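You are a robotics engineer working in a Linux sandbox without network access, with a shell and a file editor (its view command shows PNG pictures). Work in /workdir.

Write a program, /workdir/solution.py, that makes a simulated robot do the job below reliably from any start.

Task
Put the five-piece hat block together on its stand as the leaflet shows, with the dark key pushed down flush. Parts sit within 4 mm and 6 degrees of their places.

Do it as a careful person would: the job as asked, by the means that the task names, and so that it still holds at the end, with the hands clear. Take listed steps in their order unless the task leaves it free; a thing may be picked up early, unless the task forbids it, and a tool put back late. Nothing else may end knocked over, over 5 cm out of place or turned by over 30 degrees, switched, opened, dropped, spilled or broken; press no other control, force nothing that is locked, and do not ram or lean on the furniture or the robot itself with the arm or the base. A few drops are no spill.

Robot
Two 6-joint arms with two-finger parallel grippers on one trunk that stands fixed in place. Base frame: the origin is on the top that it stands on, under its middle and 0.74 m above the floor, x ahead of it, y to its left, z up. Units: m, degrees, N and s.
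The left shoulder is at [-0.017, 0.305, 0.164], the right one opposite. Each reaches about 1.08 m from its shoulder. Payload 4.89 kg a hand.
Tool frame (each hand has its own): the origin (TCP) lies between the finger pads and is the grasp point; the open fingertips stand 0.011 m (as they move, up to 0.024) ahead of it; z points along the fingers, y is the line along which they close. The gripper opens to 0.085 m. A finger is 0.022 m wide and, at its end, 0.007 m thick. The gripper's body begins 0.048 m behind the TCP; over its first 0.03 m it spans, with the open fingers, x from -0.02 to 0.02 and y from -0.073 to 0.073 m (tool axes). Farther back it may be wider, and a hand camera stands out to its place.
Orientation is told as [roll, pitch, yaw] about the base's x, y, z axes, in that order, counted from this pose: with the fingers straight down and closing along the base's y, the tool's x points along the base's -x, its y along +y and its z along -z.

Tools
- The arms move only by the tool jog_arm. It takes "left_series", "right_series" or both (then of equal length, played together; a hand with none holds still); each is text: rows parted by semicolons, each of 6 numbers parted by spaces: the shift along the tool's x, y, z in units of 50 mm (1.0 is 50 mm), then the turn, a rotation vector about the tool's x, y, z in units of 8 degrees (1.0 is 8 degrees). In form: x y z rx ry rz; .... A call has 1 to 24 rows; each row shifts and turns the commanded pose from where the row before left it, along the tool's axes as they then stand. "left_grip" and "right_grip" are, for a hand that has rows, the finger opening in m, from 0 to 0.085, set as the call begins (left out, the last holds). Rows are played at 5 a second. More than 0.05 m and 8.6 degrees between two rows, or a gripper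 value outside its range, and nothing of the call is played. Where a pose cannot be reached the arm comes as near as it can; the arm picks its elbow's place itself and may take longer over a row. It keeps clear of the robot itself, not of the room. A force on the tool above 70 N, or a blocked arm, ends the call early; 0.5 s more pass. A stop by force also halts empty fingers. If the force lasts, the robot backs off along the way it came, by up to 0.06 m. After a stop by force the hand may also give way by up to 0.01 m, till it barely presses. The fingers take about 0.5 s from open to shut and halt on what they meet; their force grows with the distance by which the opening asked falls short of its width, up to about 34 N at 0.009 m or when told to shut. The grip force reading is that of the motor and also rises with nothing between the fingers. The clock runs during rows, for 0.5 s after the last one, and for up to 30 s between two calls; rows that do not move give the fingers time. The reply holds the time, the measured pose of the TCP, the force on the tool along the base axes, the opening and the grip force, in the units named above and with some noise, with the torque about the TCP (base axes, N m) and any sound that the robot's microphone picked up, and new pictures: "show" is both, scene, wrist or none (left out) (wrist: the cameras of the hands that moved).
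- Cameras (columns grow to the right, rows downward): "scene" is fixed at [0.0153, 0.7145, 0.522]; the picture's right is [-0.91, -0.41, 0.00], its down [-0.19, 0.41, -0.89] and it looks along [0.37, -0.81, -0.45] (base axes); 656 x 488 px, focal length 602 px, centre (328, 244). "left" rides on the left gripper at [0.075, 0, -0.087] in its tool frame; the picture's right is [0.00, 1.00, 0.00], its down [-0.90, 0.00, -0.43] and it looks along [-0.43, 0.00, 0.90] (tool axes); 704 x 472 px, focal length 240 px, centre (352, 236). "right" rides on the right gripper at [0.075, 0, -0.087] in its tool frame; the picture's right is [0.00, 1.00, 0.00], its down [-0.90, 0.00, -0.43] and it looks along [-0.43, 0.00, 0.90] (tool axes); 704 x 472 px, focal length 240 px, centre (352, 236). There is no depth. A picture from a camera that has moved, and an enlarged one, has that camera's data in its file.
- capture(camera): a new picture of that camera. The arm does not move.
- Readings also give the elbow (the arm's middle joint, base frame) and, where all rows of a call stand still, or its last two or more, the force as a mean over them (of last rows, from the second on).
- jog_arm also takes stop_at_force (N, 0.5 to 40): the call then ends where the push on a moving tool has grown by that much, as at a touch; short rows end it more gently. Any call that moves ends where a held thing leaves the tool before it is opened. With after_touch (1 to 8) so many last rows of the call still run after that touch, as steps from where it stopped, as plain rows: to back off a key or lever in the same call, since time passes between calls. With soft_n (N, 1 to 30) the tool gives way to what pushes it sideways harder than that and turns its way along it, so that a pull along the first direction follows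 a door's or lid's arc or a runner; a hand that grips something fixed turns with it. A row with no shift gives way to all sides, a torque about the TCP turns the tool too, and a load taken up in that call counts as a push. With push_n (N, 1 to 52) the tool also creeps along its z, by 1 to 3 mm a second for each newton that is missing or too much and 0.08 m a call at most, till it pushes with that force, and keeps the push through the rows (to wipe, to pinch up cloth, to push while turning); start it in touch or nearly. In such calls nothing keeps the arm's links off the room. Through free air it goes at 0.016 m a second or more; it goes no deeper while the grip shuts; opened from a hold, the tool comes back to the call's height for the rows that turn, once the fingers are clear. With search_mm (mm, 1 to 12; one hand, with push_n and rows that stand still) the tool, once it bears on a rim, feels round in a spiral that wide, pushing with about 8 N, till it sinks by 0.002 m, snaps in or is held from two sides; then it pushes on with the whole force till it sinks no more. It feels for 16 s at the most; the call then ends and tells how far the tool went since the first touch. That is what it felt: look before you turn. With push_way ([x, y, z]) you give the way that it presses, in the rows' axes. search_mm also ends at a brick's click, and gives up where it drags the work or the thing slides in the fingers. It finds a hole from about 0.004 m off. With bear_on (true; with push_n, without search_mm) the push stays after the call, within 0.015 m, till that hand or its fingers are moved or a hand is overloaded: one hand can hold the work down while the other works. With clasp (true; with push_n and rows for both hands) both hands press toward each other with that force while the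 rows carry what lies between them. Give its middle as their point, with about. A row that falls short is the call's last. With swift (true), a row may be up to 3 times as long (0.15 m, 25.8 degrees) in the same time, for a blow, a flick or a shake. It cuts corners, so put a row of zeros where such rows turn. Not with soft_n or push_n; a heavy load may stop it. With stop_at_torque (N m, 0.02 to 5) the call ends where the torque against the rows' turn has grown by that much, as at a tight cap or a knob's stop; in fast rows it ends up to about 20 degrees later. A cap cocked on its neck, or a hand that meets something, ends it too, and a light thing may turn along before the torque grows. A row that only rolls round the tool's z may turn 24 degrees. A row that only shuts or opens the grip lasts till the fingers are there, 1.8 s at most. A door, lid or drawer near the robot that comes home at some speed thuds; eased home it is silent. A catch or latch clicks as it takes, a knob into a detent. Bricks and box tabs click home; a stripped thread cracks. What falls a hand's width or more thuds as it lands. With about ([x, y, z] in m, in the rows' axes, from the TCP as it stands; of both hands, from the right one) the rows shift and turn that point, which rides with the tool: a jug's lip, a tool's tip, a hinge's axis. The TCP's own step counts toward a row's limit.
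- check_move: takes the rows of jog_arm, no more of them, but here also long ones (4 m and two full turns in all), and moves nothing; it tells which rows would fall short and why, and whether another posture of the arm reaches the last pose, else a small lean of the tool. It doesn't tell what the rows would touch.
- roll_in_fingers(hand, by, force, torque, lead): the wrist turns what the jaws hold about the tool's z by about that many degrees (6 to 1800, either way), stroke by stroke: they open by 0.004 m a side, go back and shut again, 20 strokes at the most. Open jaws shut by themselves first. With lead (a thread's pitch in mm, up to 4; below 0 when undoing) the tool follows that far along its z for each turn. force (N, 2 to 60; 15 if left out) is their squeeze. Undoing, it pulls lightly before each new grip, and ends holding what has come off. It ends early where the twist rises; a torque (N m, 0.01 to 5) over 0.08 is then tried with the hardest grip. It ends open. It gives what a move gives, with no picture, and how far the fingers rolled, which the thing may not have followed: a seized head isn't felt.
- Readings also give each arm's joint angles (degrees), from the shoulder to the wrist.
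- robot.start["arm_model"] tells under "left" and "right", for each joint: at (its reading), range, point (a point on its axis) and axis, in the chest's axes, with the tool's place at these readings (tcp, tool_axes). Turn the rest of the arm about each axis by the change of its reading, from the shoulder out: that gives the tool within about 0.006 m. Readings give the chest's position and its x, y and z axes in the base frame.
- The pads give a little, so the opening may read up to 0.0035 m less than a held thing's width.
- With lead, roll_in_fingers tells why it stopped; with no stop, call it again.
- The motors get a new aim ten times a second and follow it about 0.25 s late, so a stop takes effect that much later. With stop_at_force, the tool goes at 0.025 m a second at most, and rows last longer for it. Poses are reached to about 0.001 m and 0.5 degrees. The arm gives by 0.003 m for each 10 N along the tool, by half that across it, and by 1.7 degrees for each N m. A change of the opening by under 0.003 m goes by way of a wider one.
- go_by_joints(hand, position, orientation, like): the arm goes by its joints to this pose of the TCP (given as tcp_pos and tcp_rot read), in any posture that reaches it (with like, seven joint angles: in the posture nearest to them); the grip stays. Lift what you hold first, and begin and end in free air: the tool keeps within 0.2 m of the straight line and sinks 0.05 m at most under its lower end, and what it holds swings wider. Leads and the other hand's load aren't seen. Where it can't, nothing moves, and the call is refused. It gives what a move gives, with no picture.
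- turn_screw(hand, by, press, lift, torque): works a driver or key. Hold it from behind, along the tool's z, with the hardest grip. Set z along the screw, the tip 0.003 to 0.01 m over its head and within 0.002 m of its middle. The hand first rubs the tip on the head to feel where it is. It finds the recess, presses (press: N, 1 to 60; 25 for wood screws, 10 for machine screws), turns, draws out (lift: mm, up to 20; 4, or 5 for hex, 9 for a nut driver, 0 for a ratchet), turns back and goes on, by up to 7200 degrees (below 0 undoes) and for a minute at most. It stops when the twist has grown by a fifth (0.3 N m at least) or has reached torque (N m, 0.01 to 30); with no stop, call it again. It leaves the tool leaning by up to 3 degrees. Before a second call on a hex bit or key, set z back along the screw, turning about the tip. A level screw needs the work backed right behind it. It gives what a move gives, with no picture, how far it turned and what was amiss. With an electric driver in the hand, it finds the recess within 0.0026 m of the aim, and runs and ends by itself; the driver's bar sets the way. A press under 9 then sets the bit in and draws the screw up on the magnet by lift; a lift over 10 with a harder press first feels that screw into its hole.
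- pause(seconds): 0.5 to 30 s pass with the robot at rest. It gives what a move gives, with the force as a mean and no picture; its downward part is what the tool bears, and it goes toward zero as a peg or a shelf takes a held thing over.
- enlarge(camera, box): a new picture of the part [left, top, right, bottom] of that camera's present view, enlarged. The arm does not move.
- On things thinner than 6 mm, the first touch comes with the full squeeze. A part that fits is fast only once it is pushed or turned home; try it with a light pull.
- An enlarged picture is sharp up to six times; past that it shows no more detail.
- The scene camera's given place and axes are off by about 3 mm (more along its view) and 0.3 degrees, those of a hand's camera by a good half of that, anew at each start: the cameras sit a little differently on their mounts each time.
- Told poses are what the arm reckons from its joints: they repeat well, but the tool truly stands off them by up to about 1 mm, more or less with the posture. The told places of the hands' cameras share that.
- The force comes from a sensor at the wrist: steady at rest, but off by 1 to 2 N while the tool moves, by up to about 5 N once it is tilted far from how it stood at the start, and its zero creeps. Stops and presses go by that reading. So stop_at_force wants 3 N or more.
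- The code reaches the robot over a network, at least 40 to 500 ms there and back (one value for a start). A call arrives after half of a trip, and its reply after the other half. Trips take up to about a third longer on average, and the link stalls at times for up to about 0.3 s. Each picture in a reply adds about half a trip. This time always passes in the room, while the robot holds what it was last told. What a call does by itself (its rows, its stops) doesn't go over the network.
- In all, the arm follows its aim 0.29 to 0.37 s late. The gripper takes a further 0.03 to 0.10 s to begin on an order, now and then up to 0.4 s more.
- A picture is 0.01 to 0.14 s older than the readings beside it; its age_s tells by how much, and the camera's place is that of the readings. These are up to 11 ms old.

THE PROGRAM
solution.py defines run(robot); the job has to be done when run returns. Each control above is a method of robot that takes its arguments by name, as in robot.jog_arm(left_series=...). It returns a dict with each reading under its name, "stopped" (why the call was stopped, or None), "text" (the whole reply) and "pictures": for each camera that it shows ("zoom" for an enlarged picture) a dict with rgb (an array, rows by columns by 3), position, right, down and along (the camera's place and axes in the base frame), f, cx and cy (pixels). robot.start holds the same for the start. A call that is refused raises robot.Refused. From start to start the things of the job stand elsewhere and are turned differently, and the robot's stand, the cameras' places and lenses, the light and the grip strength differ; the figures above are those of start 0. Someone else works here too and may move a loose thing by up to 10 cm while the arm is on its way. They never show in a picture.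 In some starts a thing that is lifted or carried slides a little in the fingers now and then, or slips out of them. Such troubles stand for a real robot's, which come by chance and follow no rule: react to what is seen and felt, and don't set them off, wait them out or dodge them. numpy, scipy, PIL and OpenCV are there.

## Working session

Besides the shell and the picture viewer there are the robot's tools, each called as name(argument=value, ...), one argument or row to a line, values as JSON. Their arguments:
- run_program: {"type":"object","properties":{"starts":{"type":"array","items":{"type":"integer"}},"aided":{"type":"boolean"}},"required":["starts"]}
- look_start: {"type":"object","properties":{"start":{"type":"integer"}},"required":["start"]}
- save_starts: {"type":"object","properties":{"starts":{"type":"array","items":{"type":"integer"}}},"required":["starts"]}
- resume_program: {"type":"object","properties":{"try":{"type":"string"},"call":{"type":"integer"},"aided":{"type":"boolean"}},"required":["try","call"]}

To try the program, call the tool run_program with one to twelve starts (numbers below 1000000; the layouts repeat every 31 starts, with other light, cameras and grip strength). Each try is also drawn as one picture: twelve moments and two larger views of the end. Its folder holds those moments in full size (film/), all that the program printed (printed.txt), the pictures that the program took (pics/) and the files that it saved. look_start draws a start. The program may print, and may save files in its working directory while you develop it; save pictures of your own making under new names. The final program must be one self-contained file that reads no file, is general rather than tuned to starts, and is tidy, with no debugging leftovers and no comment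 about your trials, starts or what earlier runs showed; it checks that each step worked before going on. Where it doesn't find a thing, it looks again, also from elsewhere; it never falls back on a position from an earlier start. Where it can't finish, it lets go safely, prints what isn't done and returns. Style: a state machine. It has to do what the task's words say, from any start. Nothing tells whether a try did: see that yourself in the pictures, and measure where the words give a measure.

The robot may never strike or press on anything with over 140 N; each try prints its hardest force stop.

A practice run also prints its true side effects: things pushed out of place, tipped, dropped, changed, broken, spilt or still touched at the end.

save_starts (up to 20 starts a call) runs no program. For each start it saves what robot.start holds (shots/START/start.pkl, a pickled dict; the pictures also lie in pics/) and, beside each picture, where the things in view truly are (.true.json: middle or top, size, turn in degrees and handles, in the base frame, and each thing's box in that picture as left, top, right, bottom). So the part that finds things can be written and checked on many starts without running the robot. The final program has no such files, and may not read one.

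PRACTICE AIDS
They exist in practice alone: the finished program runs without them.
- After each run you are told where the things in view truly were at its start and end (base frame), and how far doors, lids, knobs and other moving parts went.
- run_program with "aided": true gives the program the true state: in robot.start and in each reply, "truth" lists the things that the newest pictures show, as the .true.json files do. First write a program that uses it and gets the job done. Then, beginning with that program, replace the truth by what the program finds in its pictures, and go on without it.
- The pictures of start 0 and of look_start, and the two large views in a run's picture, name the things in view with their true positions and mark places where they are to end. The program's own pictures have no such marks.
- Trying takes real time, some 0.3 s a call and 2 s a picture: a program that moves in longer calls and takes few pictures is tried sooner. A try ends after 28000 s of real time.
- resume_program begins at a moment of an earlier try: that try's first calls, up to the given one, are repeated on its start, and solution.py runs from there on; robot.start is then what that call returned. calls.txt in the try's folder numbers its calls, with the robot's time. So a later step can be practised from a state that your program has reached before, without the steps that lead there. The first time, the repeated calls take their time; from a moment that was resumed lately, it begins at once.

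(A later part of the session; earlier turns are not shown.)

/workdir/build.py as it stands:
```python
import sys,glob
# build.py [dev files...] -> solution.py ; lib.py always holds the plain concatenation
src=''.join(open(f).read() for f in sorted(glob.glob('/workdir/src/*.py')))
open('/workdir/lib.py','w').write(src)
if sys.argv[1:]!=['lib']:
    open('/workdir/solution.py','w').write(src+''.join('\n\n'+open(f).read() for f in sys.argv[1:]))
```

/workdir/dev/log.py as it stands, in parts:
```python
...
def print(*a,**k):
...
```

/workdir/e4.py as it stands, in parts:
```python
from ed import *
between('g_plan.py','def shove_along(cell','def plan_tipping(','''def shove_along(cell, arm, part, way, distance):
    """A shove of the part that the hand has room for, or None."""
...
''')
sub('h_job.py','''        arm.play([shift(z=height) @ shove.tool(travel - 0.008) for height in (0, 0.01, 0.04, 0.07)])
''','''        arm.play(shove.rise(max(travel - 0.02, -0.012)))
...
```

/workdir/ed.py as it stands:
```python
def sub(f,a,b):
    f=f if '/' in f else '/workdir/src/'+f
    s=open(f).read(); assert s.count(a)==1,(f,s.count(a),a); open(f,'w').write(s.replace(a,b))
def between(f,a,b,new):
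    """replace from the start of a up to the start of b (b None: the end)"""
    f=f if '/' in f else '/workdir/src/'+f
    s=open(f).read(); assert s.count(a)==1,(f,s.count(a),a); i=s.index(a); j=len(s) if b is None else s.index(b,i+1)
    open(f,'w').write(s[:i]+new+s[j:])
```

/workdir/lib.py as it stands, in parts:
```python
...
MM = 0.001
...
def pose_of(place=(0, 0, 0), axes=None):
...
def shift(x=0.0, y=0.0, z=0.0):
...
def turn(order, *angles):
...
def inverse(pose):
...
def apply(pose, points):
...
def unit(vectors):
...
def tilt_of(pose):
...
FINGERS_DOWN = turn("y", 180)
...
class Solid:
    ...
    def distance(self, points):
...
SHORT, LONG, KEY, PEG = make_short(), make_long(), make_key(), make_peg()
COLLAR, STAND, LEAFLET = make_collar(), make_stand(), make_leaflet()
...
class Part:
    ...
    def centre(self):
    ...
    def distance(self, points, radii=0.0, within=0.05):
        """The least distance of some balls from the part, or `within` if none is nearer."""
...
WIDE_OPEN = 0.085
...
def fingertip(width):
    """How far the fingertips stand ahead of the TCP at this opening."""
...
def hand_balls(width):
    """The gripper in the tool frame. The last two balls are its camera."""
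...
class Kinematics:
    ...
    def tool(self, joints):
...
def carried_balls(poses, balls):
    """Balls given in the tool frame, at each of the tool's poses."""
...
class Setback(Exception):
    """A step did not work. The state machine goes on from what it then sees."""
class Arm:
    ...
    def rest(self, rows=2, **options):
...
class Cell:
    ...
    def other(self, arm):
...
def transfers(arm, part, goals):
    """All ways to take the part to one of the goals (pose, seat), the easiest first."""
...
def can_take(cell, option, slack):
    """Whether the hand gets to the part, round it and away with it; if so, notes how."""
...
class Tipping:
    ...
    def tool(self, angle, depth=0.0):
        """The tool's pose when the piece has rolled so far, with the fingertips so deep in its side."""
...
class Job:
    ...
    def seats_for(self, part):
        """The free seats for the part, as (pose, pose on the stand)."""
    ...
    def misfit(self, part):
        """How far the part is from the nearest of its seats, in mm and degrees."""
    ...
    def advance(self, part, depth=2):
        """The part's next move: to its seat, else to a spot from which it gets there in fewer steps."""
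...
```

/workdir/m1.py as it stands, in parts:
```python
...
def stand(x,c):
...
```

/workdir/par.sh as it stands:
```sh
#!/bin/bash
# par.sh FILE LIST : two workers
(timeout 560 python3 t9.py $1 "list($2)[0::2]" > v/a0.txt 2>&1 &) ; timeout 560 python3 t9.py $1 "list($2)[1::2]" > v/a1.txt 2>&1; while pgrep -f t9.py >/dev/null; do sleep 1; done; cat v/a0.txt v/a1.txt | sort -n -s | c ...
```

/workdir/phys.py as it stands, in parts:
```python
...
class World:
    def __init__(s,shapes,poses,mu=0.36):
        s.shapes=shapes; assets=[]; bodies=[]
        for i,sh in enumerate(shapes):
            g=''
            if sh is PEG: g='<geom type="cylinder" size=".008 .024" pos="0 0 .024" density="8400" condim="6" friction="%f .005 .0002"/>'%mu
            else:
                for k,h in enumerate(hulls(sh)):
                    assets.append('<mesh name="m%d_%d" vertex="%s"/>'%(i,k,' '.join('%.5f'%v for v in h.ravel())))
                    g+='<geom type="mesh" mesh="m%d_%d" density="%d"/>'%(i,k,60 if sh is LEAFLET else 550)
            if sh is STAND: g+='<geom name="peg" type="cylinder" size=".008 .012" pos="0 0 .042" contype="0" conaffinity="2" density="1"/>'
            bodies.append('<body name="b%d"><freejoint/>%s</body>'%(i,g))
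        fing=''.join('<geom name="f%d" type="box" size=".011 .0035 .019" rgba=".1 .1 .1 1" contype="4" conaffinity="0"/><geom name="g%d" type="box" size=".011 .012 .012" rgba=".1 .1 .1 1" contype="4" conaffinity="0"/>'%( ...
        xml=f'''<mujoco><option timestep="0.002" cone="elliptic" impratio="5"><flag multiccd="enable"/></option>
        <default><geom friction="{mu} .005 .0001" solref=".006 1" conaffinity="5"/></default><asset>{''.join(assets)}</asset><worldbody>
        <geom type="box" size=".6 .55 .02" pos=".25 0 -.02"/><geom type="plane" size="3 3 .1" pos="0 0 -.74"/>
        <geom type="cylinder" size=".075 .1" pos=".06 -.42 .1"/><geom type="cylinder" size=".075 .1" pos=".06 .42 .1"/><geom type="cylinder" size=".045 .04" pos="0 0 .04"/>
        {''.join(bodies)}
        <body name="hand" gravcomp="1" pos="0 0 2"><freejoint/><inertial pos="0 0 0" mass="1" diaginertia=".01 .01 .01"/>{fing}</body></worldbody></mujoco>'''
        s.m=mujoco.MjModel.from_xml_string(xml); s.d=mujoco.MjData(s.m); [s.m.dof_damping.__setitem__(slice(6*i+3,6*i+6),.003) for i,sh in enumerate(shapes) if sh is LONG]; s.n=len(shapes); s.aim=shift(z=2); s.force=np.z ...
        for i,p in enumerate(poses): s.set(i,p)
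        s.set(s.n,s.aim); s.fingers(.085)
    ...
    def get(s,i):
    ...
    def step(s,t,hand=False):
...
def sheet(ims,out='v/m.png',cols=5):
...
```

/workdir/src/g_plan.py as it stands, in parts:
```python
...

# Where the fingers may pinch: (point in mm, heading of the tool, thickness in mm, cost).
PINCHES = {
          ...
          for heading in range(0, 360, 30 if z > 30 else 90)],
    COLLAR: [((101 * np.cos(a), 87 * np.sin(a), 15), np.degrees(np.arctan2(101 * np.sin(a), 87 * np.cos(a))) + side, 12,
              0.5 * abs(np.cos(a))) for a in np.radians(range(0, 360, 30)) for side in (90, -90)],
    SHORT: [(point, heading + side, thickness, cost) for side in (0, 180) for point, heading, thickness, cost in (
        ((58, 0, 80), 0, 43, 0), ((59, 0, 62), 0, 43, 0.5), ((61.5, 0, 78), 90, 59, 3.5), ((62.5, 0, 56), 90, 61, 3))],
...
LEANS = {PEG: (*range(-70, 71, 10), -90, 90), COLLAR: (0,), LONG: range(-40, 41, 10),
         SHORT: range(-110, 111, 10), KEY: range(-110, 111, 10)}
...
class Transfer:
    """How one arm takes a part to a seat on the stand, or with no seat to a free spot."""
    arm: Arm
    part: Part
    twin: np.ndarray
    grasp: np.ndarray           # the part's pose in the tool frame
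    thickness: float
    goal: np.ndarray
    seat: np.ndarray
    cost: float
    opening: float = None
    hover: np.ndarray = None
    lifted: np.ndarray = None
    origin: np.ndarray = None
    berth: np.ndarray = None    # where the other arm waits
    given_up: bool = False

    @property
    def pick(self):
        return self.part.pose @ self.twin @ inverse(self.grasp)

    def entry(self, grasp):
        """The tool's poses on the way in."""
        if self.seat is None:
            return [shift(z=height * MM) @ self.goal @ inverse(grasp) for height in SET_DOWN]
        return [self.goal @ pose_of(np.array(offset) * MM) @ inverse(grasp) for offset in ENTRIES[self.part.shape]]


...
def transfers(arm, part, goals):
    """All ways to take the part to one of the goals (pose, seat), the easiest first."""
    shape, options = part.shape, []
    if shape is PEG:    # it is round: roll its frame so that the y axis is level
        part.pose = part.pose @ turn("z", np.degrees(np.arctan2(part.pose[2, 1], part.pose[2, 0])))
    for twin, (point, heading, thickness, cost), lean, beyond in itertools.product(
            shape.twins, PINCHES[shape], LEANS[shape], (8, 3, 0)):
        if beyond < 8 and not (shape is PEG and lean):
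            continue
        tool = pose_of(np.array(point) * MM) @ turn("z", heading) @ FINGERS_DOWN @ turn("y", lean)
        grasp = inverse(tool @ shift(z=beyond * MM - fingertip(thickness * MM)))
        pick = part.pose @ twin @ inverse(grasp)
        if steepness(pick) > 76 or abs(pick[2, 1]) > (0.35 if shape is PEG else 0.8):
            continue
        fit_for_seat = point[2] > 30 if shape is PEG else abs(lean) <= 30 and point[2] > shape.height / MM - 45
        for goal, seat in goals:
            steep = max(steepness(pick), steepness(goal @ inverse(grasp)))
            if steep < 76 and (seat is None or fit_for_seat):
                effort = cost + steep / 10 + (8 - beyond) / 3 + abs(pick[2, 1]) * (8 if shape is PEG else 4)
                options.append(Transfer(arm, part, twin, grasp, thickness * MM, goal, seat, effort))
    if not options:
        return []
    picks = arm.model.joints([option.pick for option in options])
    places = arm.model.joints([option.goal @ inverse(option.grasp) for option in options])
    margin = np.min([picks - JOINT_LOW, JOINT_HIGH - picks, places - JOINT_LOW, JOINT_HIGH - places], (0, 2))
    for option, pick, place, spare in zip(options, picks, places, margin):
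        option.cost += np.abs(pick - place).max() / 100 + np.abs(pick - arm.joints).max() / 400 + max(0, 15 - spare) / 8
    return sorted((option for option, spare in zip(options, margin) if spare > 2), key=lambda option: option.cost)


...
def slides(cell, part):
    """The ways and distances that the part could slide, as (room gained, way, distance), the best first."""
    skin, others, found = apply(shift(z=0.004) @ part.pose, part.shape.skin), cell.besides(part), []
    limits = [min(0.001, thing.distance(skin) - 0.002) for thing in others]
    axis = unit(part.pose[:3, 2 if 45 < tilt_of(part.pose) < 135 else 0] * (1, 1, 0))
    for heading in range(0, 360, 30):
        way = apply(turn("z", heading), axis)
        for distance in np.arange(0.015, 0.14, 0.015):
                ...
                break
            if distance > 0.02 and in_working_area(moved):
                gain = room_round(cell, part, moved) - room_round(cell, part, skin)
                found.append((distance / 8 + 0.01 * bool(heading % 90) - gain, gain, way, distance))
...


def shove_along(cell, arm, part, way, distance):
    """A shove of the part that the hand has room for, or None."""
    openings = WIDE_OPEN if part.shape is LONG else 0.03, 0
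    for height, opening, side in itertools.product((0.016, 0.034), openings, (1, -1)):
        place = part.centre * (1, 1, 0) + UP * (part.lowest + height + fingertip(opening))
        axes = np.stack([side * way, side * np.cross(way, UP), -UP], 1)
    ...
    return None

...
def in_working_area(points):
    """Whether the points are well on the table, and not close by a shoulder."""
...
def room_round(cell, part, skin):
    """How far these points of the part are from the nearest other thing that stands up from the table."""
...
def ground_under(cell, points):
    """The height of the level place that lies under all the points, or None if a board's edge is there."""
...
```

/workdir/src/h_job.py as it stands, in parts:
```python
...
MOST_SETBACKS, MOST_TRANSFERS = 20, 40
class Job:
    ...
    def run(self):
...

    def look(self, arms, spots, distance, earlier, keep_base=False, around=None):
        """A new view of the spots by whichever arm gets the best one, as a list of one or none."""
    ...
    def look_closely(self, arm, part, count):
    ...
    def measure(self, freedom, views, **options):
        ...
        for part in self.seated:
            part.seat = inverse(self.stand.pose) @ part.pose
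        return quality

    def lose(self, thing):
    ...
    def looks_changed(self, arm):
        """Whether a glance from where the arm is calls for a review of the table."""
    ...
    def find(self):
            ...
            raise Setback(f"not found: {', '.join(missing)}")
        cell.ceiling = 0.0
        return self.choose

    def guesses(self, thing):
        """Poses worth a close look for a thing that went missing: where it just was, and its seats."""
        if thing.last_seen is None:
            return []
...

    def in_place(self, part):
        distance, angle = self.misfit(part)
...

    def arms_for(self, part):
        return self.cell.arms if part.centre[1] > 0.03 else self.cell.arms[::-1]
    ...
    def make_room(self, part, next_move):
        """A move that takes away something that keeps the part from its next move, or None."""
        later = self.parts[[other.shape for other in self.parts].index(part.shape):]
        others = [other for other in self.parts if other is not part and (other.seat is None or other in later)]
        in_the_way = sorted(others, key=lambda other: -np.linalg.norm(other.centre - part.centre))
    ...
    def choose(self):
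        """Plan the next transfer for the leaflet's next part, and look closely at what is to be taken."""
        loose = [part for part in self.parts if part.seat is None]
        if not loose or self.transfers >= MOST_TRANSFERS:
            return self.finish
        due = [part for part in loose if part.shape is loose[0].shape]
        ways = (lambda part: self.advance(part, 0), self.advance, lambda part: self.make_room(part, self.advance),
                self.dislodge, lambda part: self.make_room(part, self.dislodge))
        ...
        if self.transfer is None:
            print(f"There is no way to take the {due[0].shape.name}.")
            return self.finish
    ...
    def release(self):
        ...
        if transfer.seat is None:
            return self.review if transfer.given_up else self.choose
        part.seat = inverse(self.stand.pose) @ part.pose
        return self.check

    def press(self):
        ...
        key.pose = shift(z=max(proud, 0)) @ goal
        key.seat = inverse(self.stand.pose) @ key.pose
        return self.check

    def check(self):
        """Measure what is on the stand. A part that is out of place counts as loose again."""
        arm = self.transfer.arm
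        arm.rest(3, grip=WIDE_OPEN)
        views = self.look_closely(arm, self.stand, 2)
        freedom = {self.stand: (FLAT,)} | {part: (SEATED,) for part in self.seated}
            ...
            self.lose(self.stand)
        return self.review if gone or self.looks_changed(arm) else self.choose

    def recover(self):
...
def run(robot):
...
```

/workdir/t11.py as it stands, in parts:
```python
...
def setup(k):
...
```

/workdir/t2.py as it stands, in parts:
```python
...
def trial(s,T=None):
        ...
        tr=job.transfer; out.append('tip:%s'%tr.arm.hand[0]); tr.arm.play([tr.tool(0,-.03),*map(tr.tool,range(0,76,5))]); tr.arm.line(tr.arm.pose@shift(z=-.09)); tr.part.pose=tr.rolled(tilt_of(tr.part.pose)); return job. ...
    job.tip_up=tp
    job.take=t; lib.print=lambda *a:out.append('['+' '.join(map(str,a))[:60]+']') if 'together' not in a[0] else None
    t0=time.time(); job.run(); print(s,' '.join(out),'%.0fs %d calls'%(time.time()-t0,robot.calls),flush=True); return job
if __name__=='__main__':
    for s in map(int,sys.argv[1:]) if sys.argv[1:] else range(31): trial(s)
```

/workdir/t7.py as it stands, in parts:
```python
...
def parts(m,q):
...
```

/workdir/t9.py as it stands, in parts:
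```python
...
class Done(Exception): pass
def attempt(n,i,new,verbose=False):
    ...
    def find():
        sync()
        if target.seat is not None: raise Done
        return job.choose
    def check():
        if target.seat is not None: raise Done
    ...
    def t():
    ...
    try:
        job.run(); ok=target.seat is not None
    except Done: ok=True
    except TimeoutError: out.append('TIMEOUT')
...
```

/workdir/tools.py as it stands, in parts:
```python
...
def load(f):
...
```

View /workdir/v/m.png

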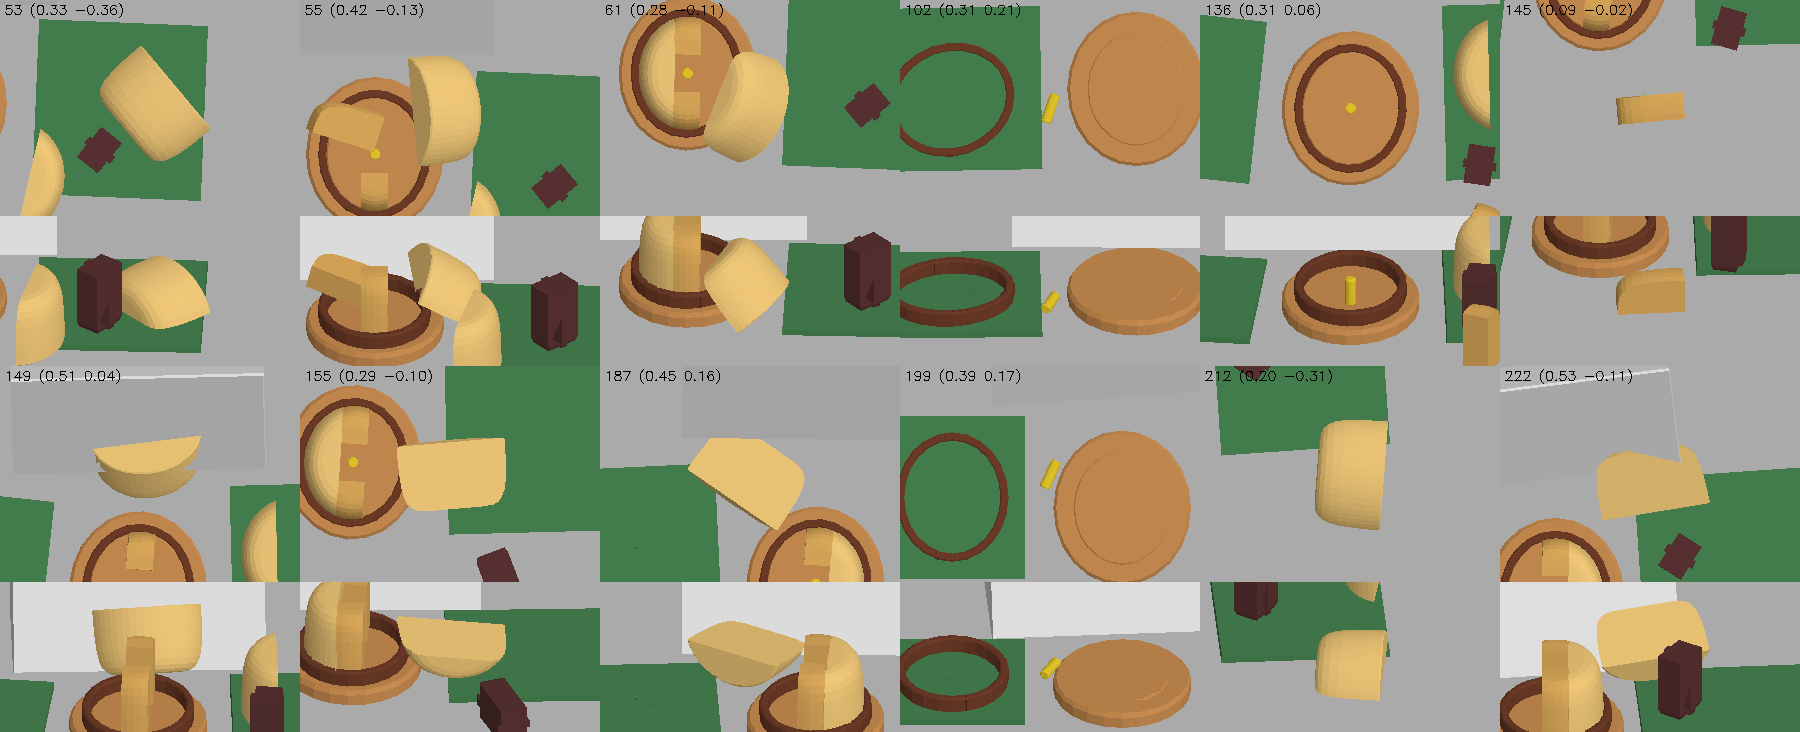

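```bash
cd /workdir && cat > t13.py <<'EOF'
from t11 import *
job,cell,part=setup(53)
print(cell.things.index(part),[ (t.shape.name,t.centre.round(3)) for t in cell.things if t.shape is LONG])
m=job.advance(part); print(type(m).__name__, m.part is part)
T=shift(z=.03)@m.tool(-.012); h=carried_balls(T,hand_balls(m.opening))[0]
print(part.distance(h[:,:3],h[:,3]), part.distance(h[:,:3],h[:,3],1))
d=part.shape.solids[0].distance(apply(inverse(part.pose),h[:,:3]))-h[:,3]; print(d.min(), h[d.argmin()])
print(cdist(apply(part.pose,part.shape.points),h[:,:3]).min())
job,cell,part=setup(136)
for arm in cell.arms:
    o=transfers(arm,part,job.seats_for(part)); print(len(o),[can_take(cell,x,.003) for x in o[:8]])
print(job.misfit(part))
EOF
python3 t13.py v/drops1.pkl
```

```text
2 [('long piece', array([ 0.329, -0.356,  0.037])), ('long piece', array([ 0.198, -0.181,  0.063]))]
Shove True
0.01938520996272564 0.01938520996272564
0.01938520996272564 [ 0.34546954 -0.44401992  0.05803677  0.004     ]
0.02351875362707278
45 [False, False, False, False, False, False, False, False]
45 [False, False, False, False, False, False, False, False]
(np.float64(0.26712865906508415), np.float64(1.1484987802663458))
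```

```bash
cd /workdir && sed -i 's|<geom name="f%d" type="box"|<geom name="f%d" pos="0 .05 .01" type="box"|; s|<geom name="g%d" type="box"|<geom name="g%d" pos="0 .06 -.03" type="box"|' phys.py && cat > e5.py <<'EOF'
from ed import *
sub('g_plan.py','''    COLLAR: [((101 * np.cos(a), 87 * np.sin(a), 15), np.degrees(np.arctan2(101 * np.sin(a), 87 * np.cos(a))) + side, 12,
              0.5 * abs(np.cos(a))) for a in np.radians(range(0, 360, 30)) for side in (90, -90)],
''','''    COLLAR: [((101 * np.cos(a), 87 * np.sin(a), z), np.degrees(np.arctan2(101 * np.sin(a), 87 * np.cos(a))) + side, 12,
              cost + 0.5 * abs(np.cos(a)))
             for a in np.radians(range(0, 360, 30)) for side in (90, -90) for z, cost in ((15, 0), (19, 3))],
''')
sub('g_plan.py','''    for heading in range(0, 360, 30):
        way = apply''','''    for heading in range(0, 360, 180 if part.shape is PEG else 30):     # pushed sideways, the peg would roll away
        way = apply''')
sub('g_plan.py','''    openings = WIDE_OPEN if part.shape is LONG else 0.03, 0
    for height, opening, side in itertools.product((0.016, 0.034), openings, (1, -1)):
''','''    heights = (0.005,) if part.shape is PEG else (0.016, 0.034)
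    openings = {LONG: (WIDE_OPEN, 0.03, 0), PEG: (0,)}.get(part.shape, (0.03, 0))
    for height, opening, side in itertools.product(heights, openings, (1, -1)):
''')
sub('h_job.py','''    def look(self, arms,''','''    @property
    def due(self):
        """The loose parts of the leaflet's next step."""
        loose = [part for part in self.parts if part.seat is None]
        return [part for part in loose if part.shape is loose[0].shape]

    def look(self, arms,''')
sub('h_job.py','''        cell.ceiling = 0.0
        return self.choose
''','''        cell.ceiling = 0.0
        for part in self.due:
            if self.in_place(part, leeway=2.5):     # it may have fallen into its seat
                return self.take_as_seated(part)
        return self.choose
''')
between('h_job.py','    def in_place(self, part):','    def arms_for','''    def in_place(self, part, leeway=1.0):
        distance, angle = self.misfit(part)
        return distance < 3 * leeway and angle < 4.5 * leeway

    def take_as_seated(self, part):
        part.seat = inverse(self.stand.pose) @ part.pose
        return self.check

''')
sub('h_job.py','''        loose = [part for part in self.parts if part.seat is None]
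        if not loose or self.transfers >= MOST_TRANSFERS:
            return self.finish
        due = [part for part in loose if part.shape is loose[0].shape]
        ways =''','''        due = self.due
        if not due or self.transfers >= MOST_TRANSFERS:
            return self.finish
        ways =''')
sub('h_job.py','''            part.seat = inverse(self.stand.pose) @ part.pose
            return self.check
        else:''','''            return self.take_as_seated(part)
        else:''')
sub('h_job.py','''            return self.review if transfer.given_up else self.choose
        part.seat = inverse(self.stand.pose) @ part.pose
        return self.check
''','''            return self.review if transfer.given_up else self.choose
        return self.take_as_seated(part)
''')
sub('h_job.py','''        key.seat = inverse(self.stand.pose) @ key.pose
        return self.check
''','''        return self.take_as_seated(key)
''')
sub('h_job.py','''        arm = self.transfer.arm
        arm.rest(3, grip=WIDE_OPEN)
        views = self.look_closely(arm, self.stand, 2)''','''        arm = self.transfer.arm if self.transfer else self.cell.arms[0]
        arm.rest(3, grip=WIDE_OPEN)
        views = self.look_closely(arm, self.stand, 2)''')
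sub('h_job.py','''        return self.review if gone or self.looks_changed(arm) else self.choose
''','''        if gone:
            raise Setback("the hat block does not look as it should")
        return self.review if self.looks_changed(arm) else self.choose
''')
sub('/workdir/t9.py','''        if target.seat is not None: raise Done
        return job.choose
    def check''','''        if target.seat is not None or job.in_place(target,2.5): raise Done
        return job.choose
    def check''')
sub('/workdir/t9.py','''    try:
        job.run()''','''    try:
        job.run()''')
EOF
python3 e5.py && python3 build.py lib && LIM=50 ./par.sh v/drops1.pkl "[21,26,27,29,31,32,50,52,53,55,61,98,102,136,145,149,151,155,187,199,212,218,222,283]" | sed 's/\[Not done[^]]*\]//; s/There is no way to take/NOWAY/' | cut -c1-200
```

```text
21 L4 FAIL long  t94 y-1.0 z8 piece | sho>94 sho>108 tip>0 lon:r [NOWAY the long piece.]   F65 19s
26 L4 ok long  t93 y-0.9 z7 leafl,stand,piece | sho>94 sho>94 sho>94 sho>94 tip>0 lon:r  F42 22s
27 L4 ok long  t66 y+0.9 z8 piece,colla | key:r* sho>81 key:r* tip>0 lon:r  F51 33s
29 L4 FAIL long  t94 y-1.0 z8 colla | sho>94 tip>0 TIMEOUT [('collar board', 18)] F38 50s
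31 L4 FAIL long  t84 y-0.9 z-0 leafl,piece | [NOWAY the long piece.]   F0 1s
32 L4 FAIL key t151 y-0.5 z0 long ,colla | [NOWAY the key.]   F0 8s
50 L8 FAIL short t89 y-0.8 z-0 leafl | sho>90 [NOWAY the short piece.]   F9 10s
52 L8 FAIL long  t70 y-0.9 z-0 leafl,stand | lon:r [NOWAY the long piece.]   F0 4s
53 L8 ok long  t90 y+1.0 z8 piece | sho>90 tip>0 lon:r  F66 7s
55 L8 FAIL long  t121 y+0.9 z-0 piece | TIMEOUT  F0 50s
61 L8 FAIL long  t41 y+0.7 z-0 stand,colla | sho>75 [NOWAY the long piece.]   F9 14s
98 L11 FAIL key t166 y-0.1 z0 colla | sho>166 TIMEOUT  F9 50s
102 L17 FAIL peg t90 y+0.0 z-0 colla | [NOWAY the peg.]   F0 42s
136 L19 ok colla t0 y+0.0 z24 stand |   F0 0s
145 L19 FAIL short t90 y+0.0 z-0  | [NOWAY the short piece.]   F0 4s
149 L19 FAIL long  t149 y+0.5 z-0 leafl | lon:r [NOWAY the long piece.]   F0 7s
151 L19 FAIL long  t84 y-1.0 z1 leafl,stand,piece,colla | lon:r [NOWAY the long piece.]   F0 2s
155 L19 ok long  t94 y-1.0 z8 piece,colla | sho>94 sho>94 sho>94 sho>94 tip>0 lon:r  F58 24s
187 L23 FAIL long  t95 y-1.0 z-0 colla | sho>97 sho>94 [NOWAY the long piece.]   F9 6s
199 L26 FAIL peg t90 y+0.9 z-0  | sho>90 TIMEOUT  F9 50s
212 L26 FAIL long  t89 y+1.0 z-0 piece | lon:r [NOWAY the long piece.]   F0 3s
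218 L26 FAIL long  t54 y-0.8 z-0 long ,piece,colla,key | [NOWAY the long piece.]   F0 1s
222 L26 FAIL long  t66 y-0.9 z8 leafl,piece | sho>95 [NOWAY the long piece.]  [('stand', 12)] F9 7s
283 L30 FAIL long  t69 y-0.9 z-0 leafl,stand,piece | [NOWAY the long piece.]   F0 1s
```

```bash
cd /workdir && cat > t14.py <<'EOF'
from t9 import *
S=pickle.load(open(sys.argv[1],'rb')); out=[]
for k in eval(sys.argv[2]):
    ok,txt,ims=attempt(*S[k][:3],verbose=True); sys.stdout.write('%d %s\n'%(k,txt[:150])); im=ims[-1]; cv2.putText(im,str(k),(4,14),0,.5,(0,0,0)); out.append(im)
sheet(out,cols=4)
EOF
LIM=30 python3 t14.py v/drops1.pkl "[21,29,50,61,187,222,199,32]"
```

```text
21 long  t94 y-1.0 z8 piece | sho>94 sho>108 tip>0 lon:r [There is no way to take the long piece.] [Not done, still to be put in place: long piece, ke]  
29 long  t94 y-1.0 z8 colla | sho>94 tip>0 TIMEOUT [('collar board', 18)] F38 30s
50 short t89 y-0.8 z-0 leafl | sho>90 [There is no way to take the short piece.] [Not done, still to be put in place: short piece, l]  F9 10s
61 long  t41 y+0.7 z-0 stand,colla | sho>75 [There is no way to take the long piece.] [Not done, still to be put in place: long piece, ke]  F9 15s
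187 long  t95 y-1.0 z-0 colla | sho>97 sho>94 [There is no way to take the long piece.] [Not done, still to be put in place: long piece, ke]  F9 5s
222 long  t66 y-0.9 z8 leafl,piece | sho>95 [There is no way to take the long piece.] [Not done, still to be put in place: long piece, ke] [('stand', 12)]
199 peg t90 y+0.9 z-0  | sho>90 TIMEOUT  F9 30s
32 key t151 y-0.5 z0 long ,colla | [There is no way to take the key.] [Not done, still to be put in place: key.]  F0 7s
```

View /workdir/v/m.png

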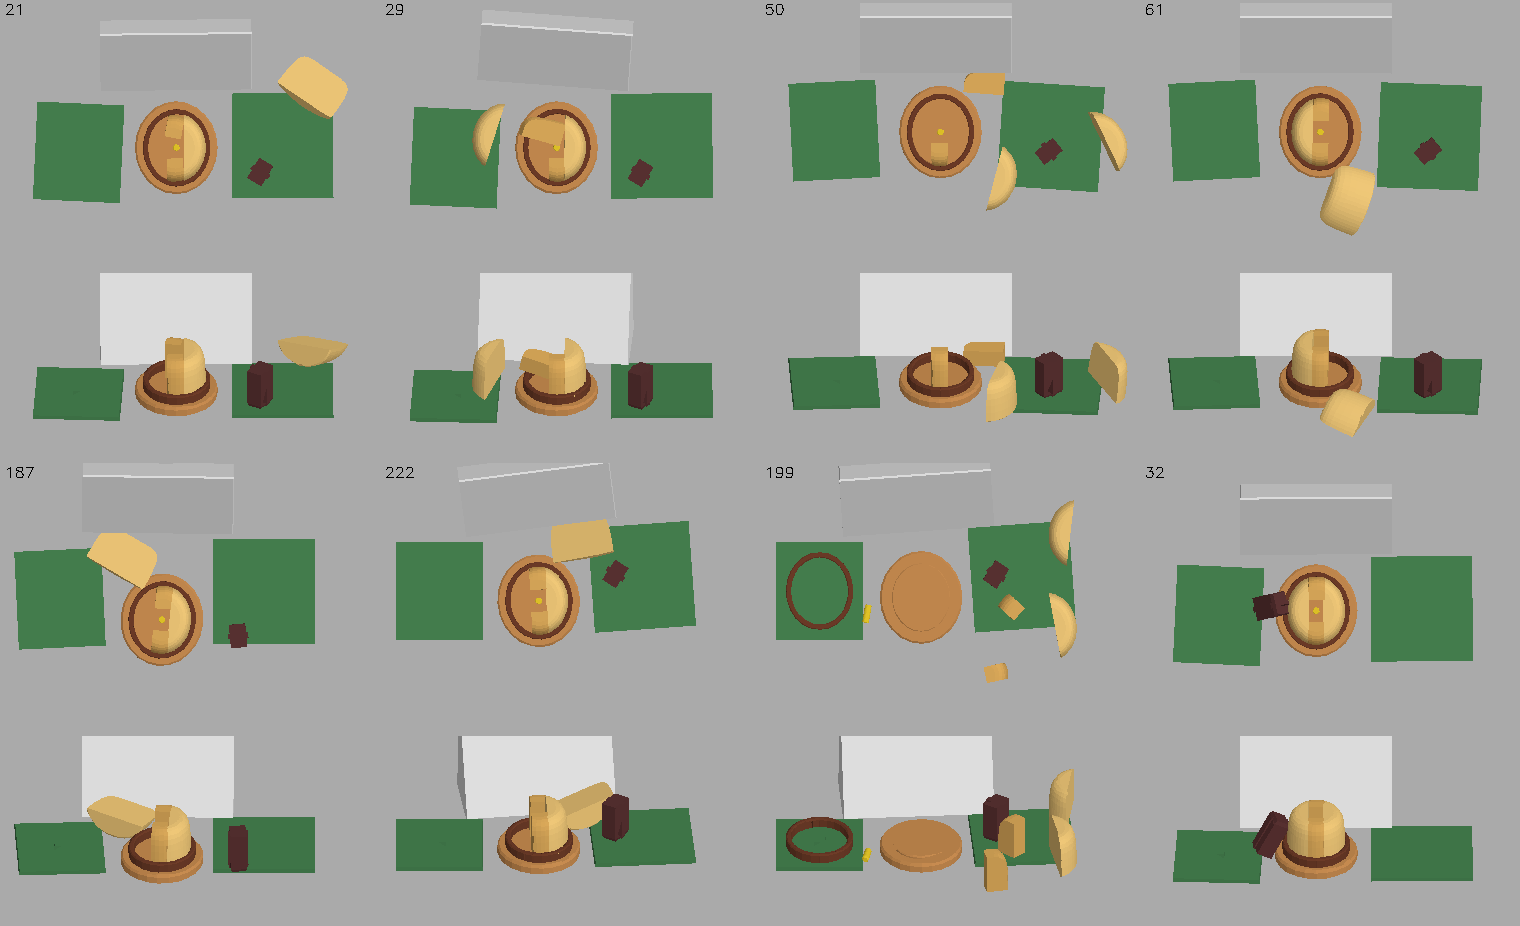

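```bash
cd /workdir && cat > e6.py <<'EOF'
from ed import *
between('g_plan.py','# Where the fingers may pinch','LEANS =','''def pinch(point, heading, thickness, cost, roll=0):
    """A place where the fingers may pinch a part: the frame between their tips, and its thickness there (given in mm)."""
    return pose_of(np.array(point) * MM) @ turn("zy", heading, roll) @ FINGERS_DOWN, thickness * MM, cost


BOTH_WAYS = (0, 180)
PINCHES = {
    PEG: [*(pinch((0, 0, z), heading, 16, cost) for z, cost in ((35, 0), (41, 1)) for heading in range(0, 360, 30)),
          *(pinch((0, 0, z), heading, 16, 0) for z in (30, 24, 18) for heading in range(0, 360, 90)),
          *(pinch((0, y, 24), 90 + way, 48, 9, roll) for y in (0, -5, 5) for way in BOTH_WAYS for roll in (90, -90))],
    COLLAR: [pinch((101 * cos, 87 * sin, z), np.degrees(np.arctan2(101 * sin, 87 * cos)) + 90 + way, 12, cost + abs(cos) / 2)
             for cos, sin, _ in oval(1, 1, 0, 12) for way in BOTH_WAYS for z, cost in ((15, 0), (19, 3))],
    SHORT: [pinch(point, heading + way, thickness, cost) for way in BOTH_WAYS for point, heading, thickness, cost in (
        ((58, 0, 80), 0, 43, 0), ((59, 0, 62), 0, 43, 0.5), ((61.5, 0, 78), 90, 59, 3.5), ((62.5, 0, 56), 90, 61, 3))],
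    LONG: [pinch((x, 50, z), way, 56, cost + abs(x) / 4)
           for way in BOTH_WAYS for x in (0, -16, 16) for z, cost in ((71, 0), (78, 1))],
    KEY: [pinch((0, 0, z), heading + way, thickness, cost + extra)
          for way in BOTH_WAYS for z, cost in ((84, 0), (58, 0.5)) for heading, thickness, extra in ((90, 63, 0), (0, 54, 3))],
}
''')
sub('g_plan.py','''    for twin, (point, heading, thickness, cost), lean, beyond in itertools.product(
            shape.twins, PINCHES[shape], LEANS[shape], (8, 3, 0)):
        if beyond < 8 and not (shape is PEG and lean):
            continue
        tool = pose_of(np.array(point) * MM) @ turn("z", heading) @ FINGERS_DOWN @ turn("y", lean)
        grasp = inverse(tool @ shift(z=beyond * MM - fingertip(thickness * MM)))
''','''    depths = (8, 3, 0) if shape is PEG and 20 < tilt_of(part.pose) < 160 else (8,)      # of the fingertips beyond the pinch
    for twin, (frame, thickness, cost), lean, beyond in itertools.product(shape.twins, PINCHES[shape], LEANS[shape], depths):
        grasp = inverse(frame @ turn("y", lean) @ shift(z=beyond * MM - fingertip(thickness)))
''')
sub('g_plan.py','''point[2] > 30 if shape is PEG else abs(lean) <= 30 and point[2] > shape.height / MM - 45''','''frame[2, 3] > 0.032 if shape is PEG else abs(lean) <= 30 and frame[2, 3] > shape.height - 0.045''')
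sub('g_plan.py','''grasp, thickness * MM, goal''','''grasp, thickness, goal''')
sub('g_plan.py','''(0.016, 0.034)
    openings''','''(0.016, 0.034, 0.054)
    openings''')
sub('g_plan.py','''    axis = unit(part.pose[:3, 2 if''','''
    def comfort(points):
        level = ground_under(cell, points[points[:, 2] < points[:, 2].min() + 0.012]) is not None
        return min(room_round(cell, part, points), np.hypot(*points[:, :2].T).min() - 0.1) + 0.03 * level + 0.03 * in_working_area(points)

    axis = unit(part.pose[:3, 2 if''')
sub('g_plan.py','''gain = room_round(cell, part, moved) - room_round(cell, part, skin)''','''gain = comfort(moved) - comfort(skin)''')
EOF
python3 e6.py && python3 build.py lib && LIM=50 ./par.sh v/drops1.pkl "[21,26,27,29,31,50,52,53,61,102,145,151,155,187,199,212,218,222,283]" | sed 's/\[Not done[^]]*\]//; s/There is no way to take/NOWAY/' | cut -c1-200
```

```text
21 L4 FAIL long  t94 y-1.0 z8 piece | sho>94 sho>94 key:r* sho>90 tip>0 lon:r sho>94 sho>94 tip>0 TIMEOUT  F60 50s
26 L4 ok long  t93 y-0.9 z7 leafl,stand,piece | sho>94 sho>94 sho>94 sho>94 tip>0 lon:r  F42 20s
27 L4 FAIL long  t66 y+0.9 z8 piece,colla | lon:r* [Setback: the fingers did not get the long piece] lon:r* [Setback: the fingers did not get the long piece] lon:r* [Setback: the fingers did not get t
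29 L4 FAIL long  t94 y-1.0 z8 colla | sho>94 tip>0 TIMEOUT [('collar board', 18)] F38 50s
31 L4 FAIL long  t84 y-0.9 z-0 leafl,piece | [NOWAY the long piece.]   F0 1s
50 L8 FAIL short t89 y-0.8 z-0 leafl | [NOWAY the short piece.]   F0 3s
52 L8 FAIL long  t70 y-0.9 z-0 leafl,stand | lon:r [NOWAY the long piece.]   F0 2s
53 L8 ok long  t90 y+1.0 z8 piece | sho>90 sho>90 sho>88 tip>0 [Setback: the long piece would not roll] lon:r  F70 11s
61 L8 FAIL long  t41 y+0.7 z-0 stand,colla | sho>48 [NOWAY the long piece.]   F9 15s
102 L17 ok peg t90 y+0.0 z-0 colla | peg:l~ peg:l  F0 18s
145 L19 FAIL short t90 y+0.0 z-0  | [NOWAY the short piece.]   F0 27s
151 L19 FAIL long  t84 y-1.0 z1 leafl,stand,piece,colla | lon:r [NOWAY the long piece.]   F0 2s
155 L19 ok long  t94 y-1.0 z8 piece,colla | sho>94 tip>0 lon:r  F59 8s
187 L23 FAIL long  t95 y-1.0 z-0 colla | sho>94 [NOWAY the long piece.]   F9 2s
199 L26 ok peg t90 y+0.9 z-0  | peg:l~ peg:l  F0 14s
212 L26 FAIL long  t89 y+1.0 z-0 piece | lon:r [NOWAY the long piece.]   F0 2s
218 L26 FAIL long  t54 y-0.8 z-0 long ,piece,colla,key | [NOWAY the long piece.]   F0 1s
222 L26 FAIL long  t66 y-0.9 z8 leafl,piece | sho>95 [NOWAY the long piece.]  [('stand', 12)] F9 5s
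283 L30 FAIL long  t69 y-0.9 z-0 leafl,stand,piece | [NOWAY the long piece.]   F0 1s
```

```bash
cd /workdir && cat > e7.py <<'EOF'
from ed import *
sub('h_job.py','''        later = self.parts[[other.shape for other in self.parts].index(part.shape):]
''','''        later = [other for other in self.parts[self.parts.index(part):] if other.shape is not part.shape]
''')
sub('/workdir/t2.py','''    job.tip_up=tp
''','''    job.tip_up=tp
    def sh():
        tr=job.transfer; out.append('shove'); tr.part.pose=pose_of(tr.way*tr.distance)@tr.part.pose; return job.choose
    job.shove=sh
''')
EOF
python3 e7.py && python3 build.py dev/log.py && (timeout 570 python3 t2.py $(seq 0 2 30) > v/a0.txt 2>&1 &) ; timeout 570 python3 t2.py $(seq 1 2 29) > v/a1.txt 2>&1; while pgrep -f t2.py >/dev/null; do sleep 1; done; cat v/a0.txt v/a1.txt | sort -n | cut -c1-200
```

```text
0 peg:l0 col:l1 sho:r5 sho:r4 lon:l4 lon:r2 key:r1 11s 263 calls
1 peg:l0 col:l1 sho:r3 sho:r2 lon:r1 lon:r0 8s 226 calls
2 peg:l0 col:l1 sho:r1 sho:r1 lon:r1 lon:r2 key:l*13 key:r1 12s 299 calls
3 peg:l0 col:l1 sho:r1 sho:r2 lon:r5 lon:r3 key:r0 10s 265 calls
4 peg:l1 col:l1 sho:l0 key:l*7 sho:l1 lon:r1 lon:r2 key:r1 48s 296 calls
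5 peg:l0 col:l1 sho:r4 sho:r2 lon:r4 lon:r0 key:r2 10s 256 calls
6 peg:l2 col:l1 sho:r1 sho:r1 lon:r2 tip:r lon:r1 key:r1 11s 268 calls
7 peg:l0 col:l1 sho:r0 sho:r2 lon:r1 lon:r2 key:r10 10s 263 calls
8 peg:l0 col:l1 sho:r7 sho:r11 lon:r2 lon:r1 key:r1 10s 269 calls
9 peg:l10 col:l1 sho:r1 sho:r2 lon:r2 lon:r2 key:r1 11s 259 calls
10 col:l1 sho:r1 sho:r2 lon:r2 lon:r2 key:r1 8s 227 calls
11 peg:l1 col:l1 sho:r1 sho:r1 lon:r1 lon:r2 key:r1 10s 256 calls
12 peg:l0 col:l1 sho:r1 sho:r1 lon:l2 lon:r2 key:r3 10s 263 calls
13 peg:l2 col:l1 sho:r0 sho:r4 lon:r1 lon:r2 8s 216 calls
14 peg:l0 col:l1 sho:r2 sho:r11 lon:r2 lon:r0 key:r7 10s 277 calls
15 peg:l1 col:l1 sho:r4 sho:r*10 sho:r4 lon:r1 lon:r2 key:r1 12s 298 calls
16 peg:l0 col:l1 sho:r1 sho:r1 lon:r1 lon:r0 key:r1 10s 256 calls
17 peg:l1 col:l1 sho:r2 sho:r1 lon:r2 lon:r1 key:r1 10s 266 calls
18 peg:l1 col:l1 sho:r3 sho:r2 lon:r2 lon:r0 key:r1 10s 270 calls
19 peg:l1 col:l1 sho:r1 sho:r1 lon:r1 lon:r2 key:r0 10s 268 calls
20 peg:l11 col:l1 sho:r1 sho:r1 lon:r2 lon:r1 key:r1 10s 268 calls
21 peg:l2 col:l1 sho:r4 sho:r2 lon:r1 lon:r1 key:r1 10s 261 calls
22 peg:l*11 peg:l1 col:l1 sho:r1 sho:r2 lon:r2 lon:r2 key:r1 18s 294 calls
23 peg:l1 col:l1 sho:r0 sho:r3 lon:r1 lon:r0 key:r0 10s 265 calls
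24 peg:l10 col:l1 sho:r1 sho:r2 lon:r1 lon:r2 key:r1 11s 273 calls
25 peg:l1 col:l1 sho:r6 sho:r2 lon:r1 lon:r2 key:r1 11s 264 calls
26 peg:l0 col:l1 sho:r1 sho:r2 lon:r2 lon:r1 key:r0 10s 259 calls
27 peg:l1 col:l1 sho:r1 sho:r~4 sho:r*9 sho:r1 lon:r1 lon:r2 key:l~4 key:r*13 key:r1 23s 401 calls
28 peg:l1 col:l1 sho:r7 sho:r3 lon:r1 lon:r1 key:r1 10s 266 calls
29 peg:l0 col:l1 sho:r5 sho:r2 lon:r1 lon:r2 key:r1 10s 258 calls
30 peg:l1 col:l2 sho:r1 sho:r2 lon:r1 lon:r1 key:r1 10s 262 calls
```

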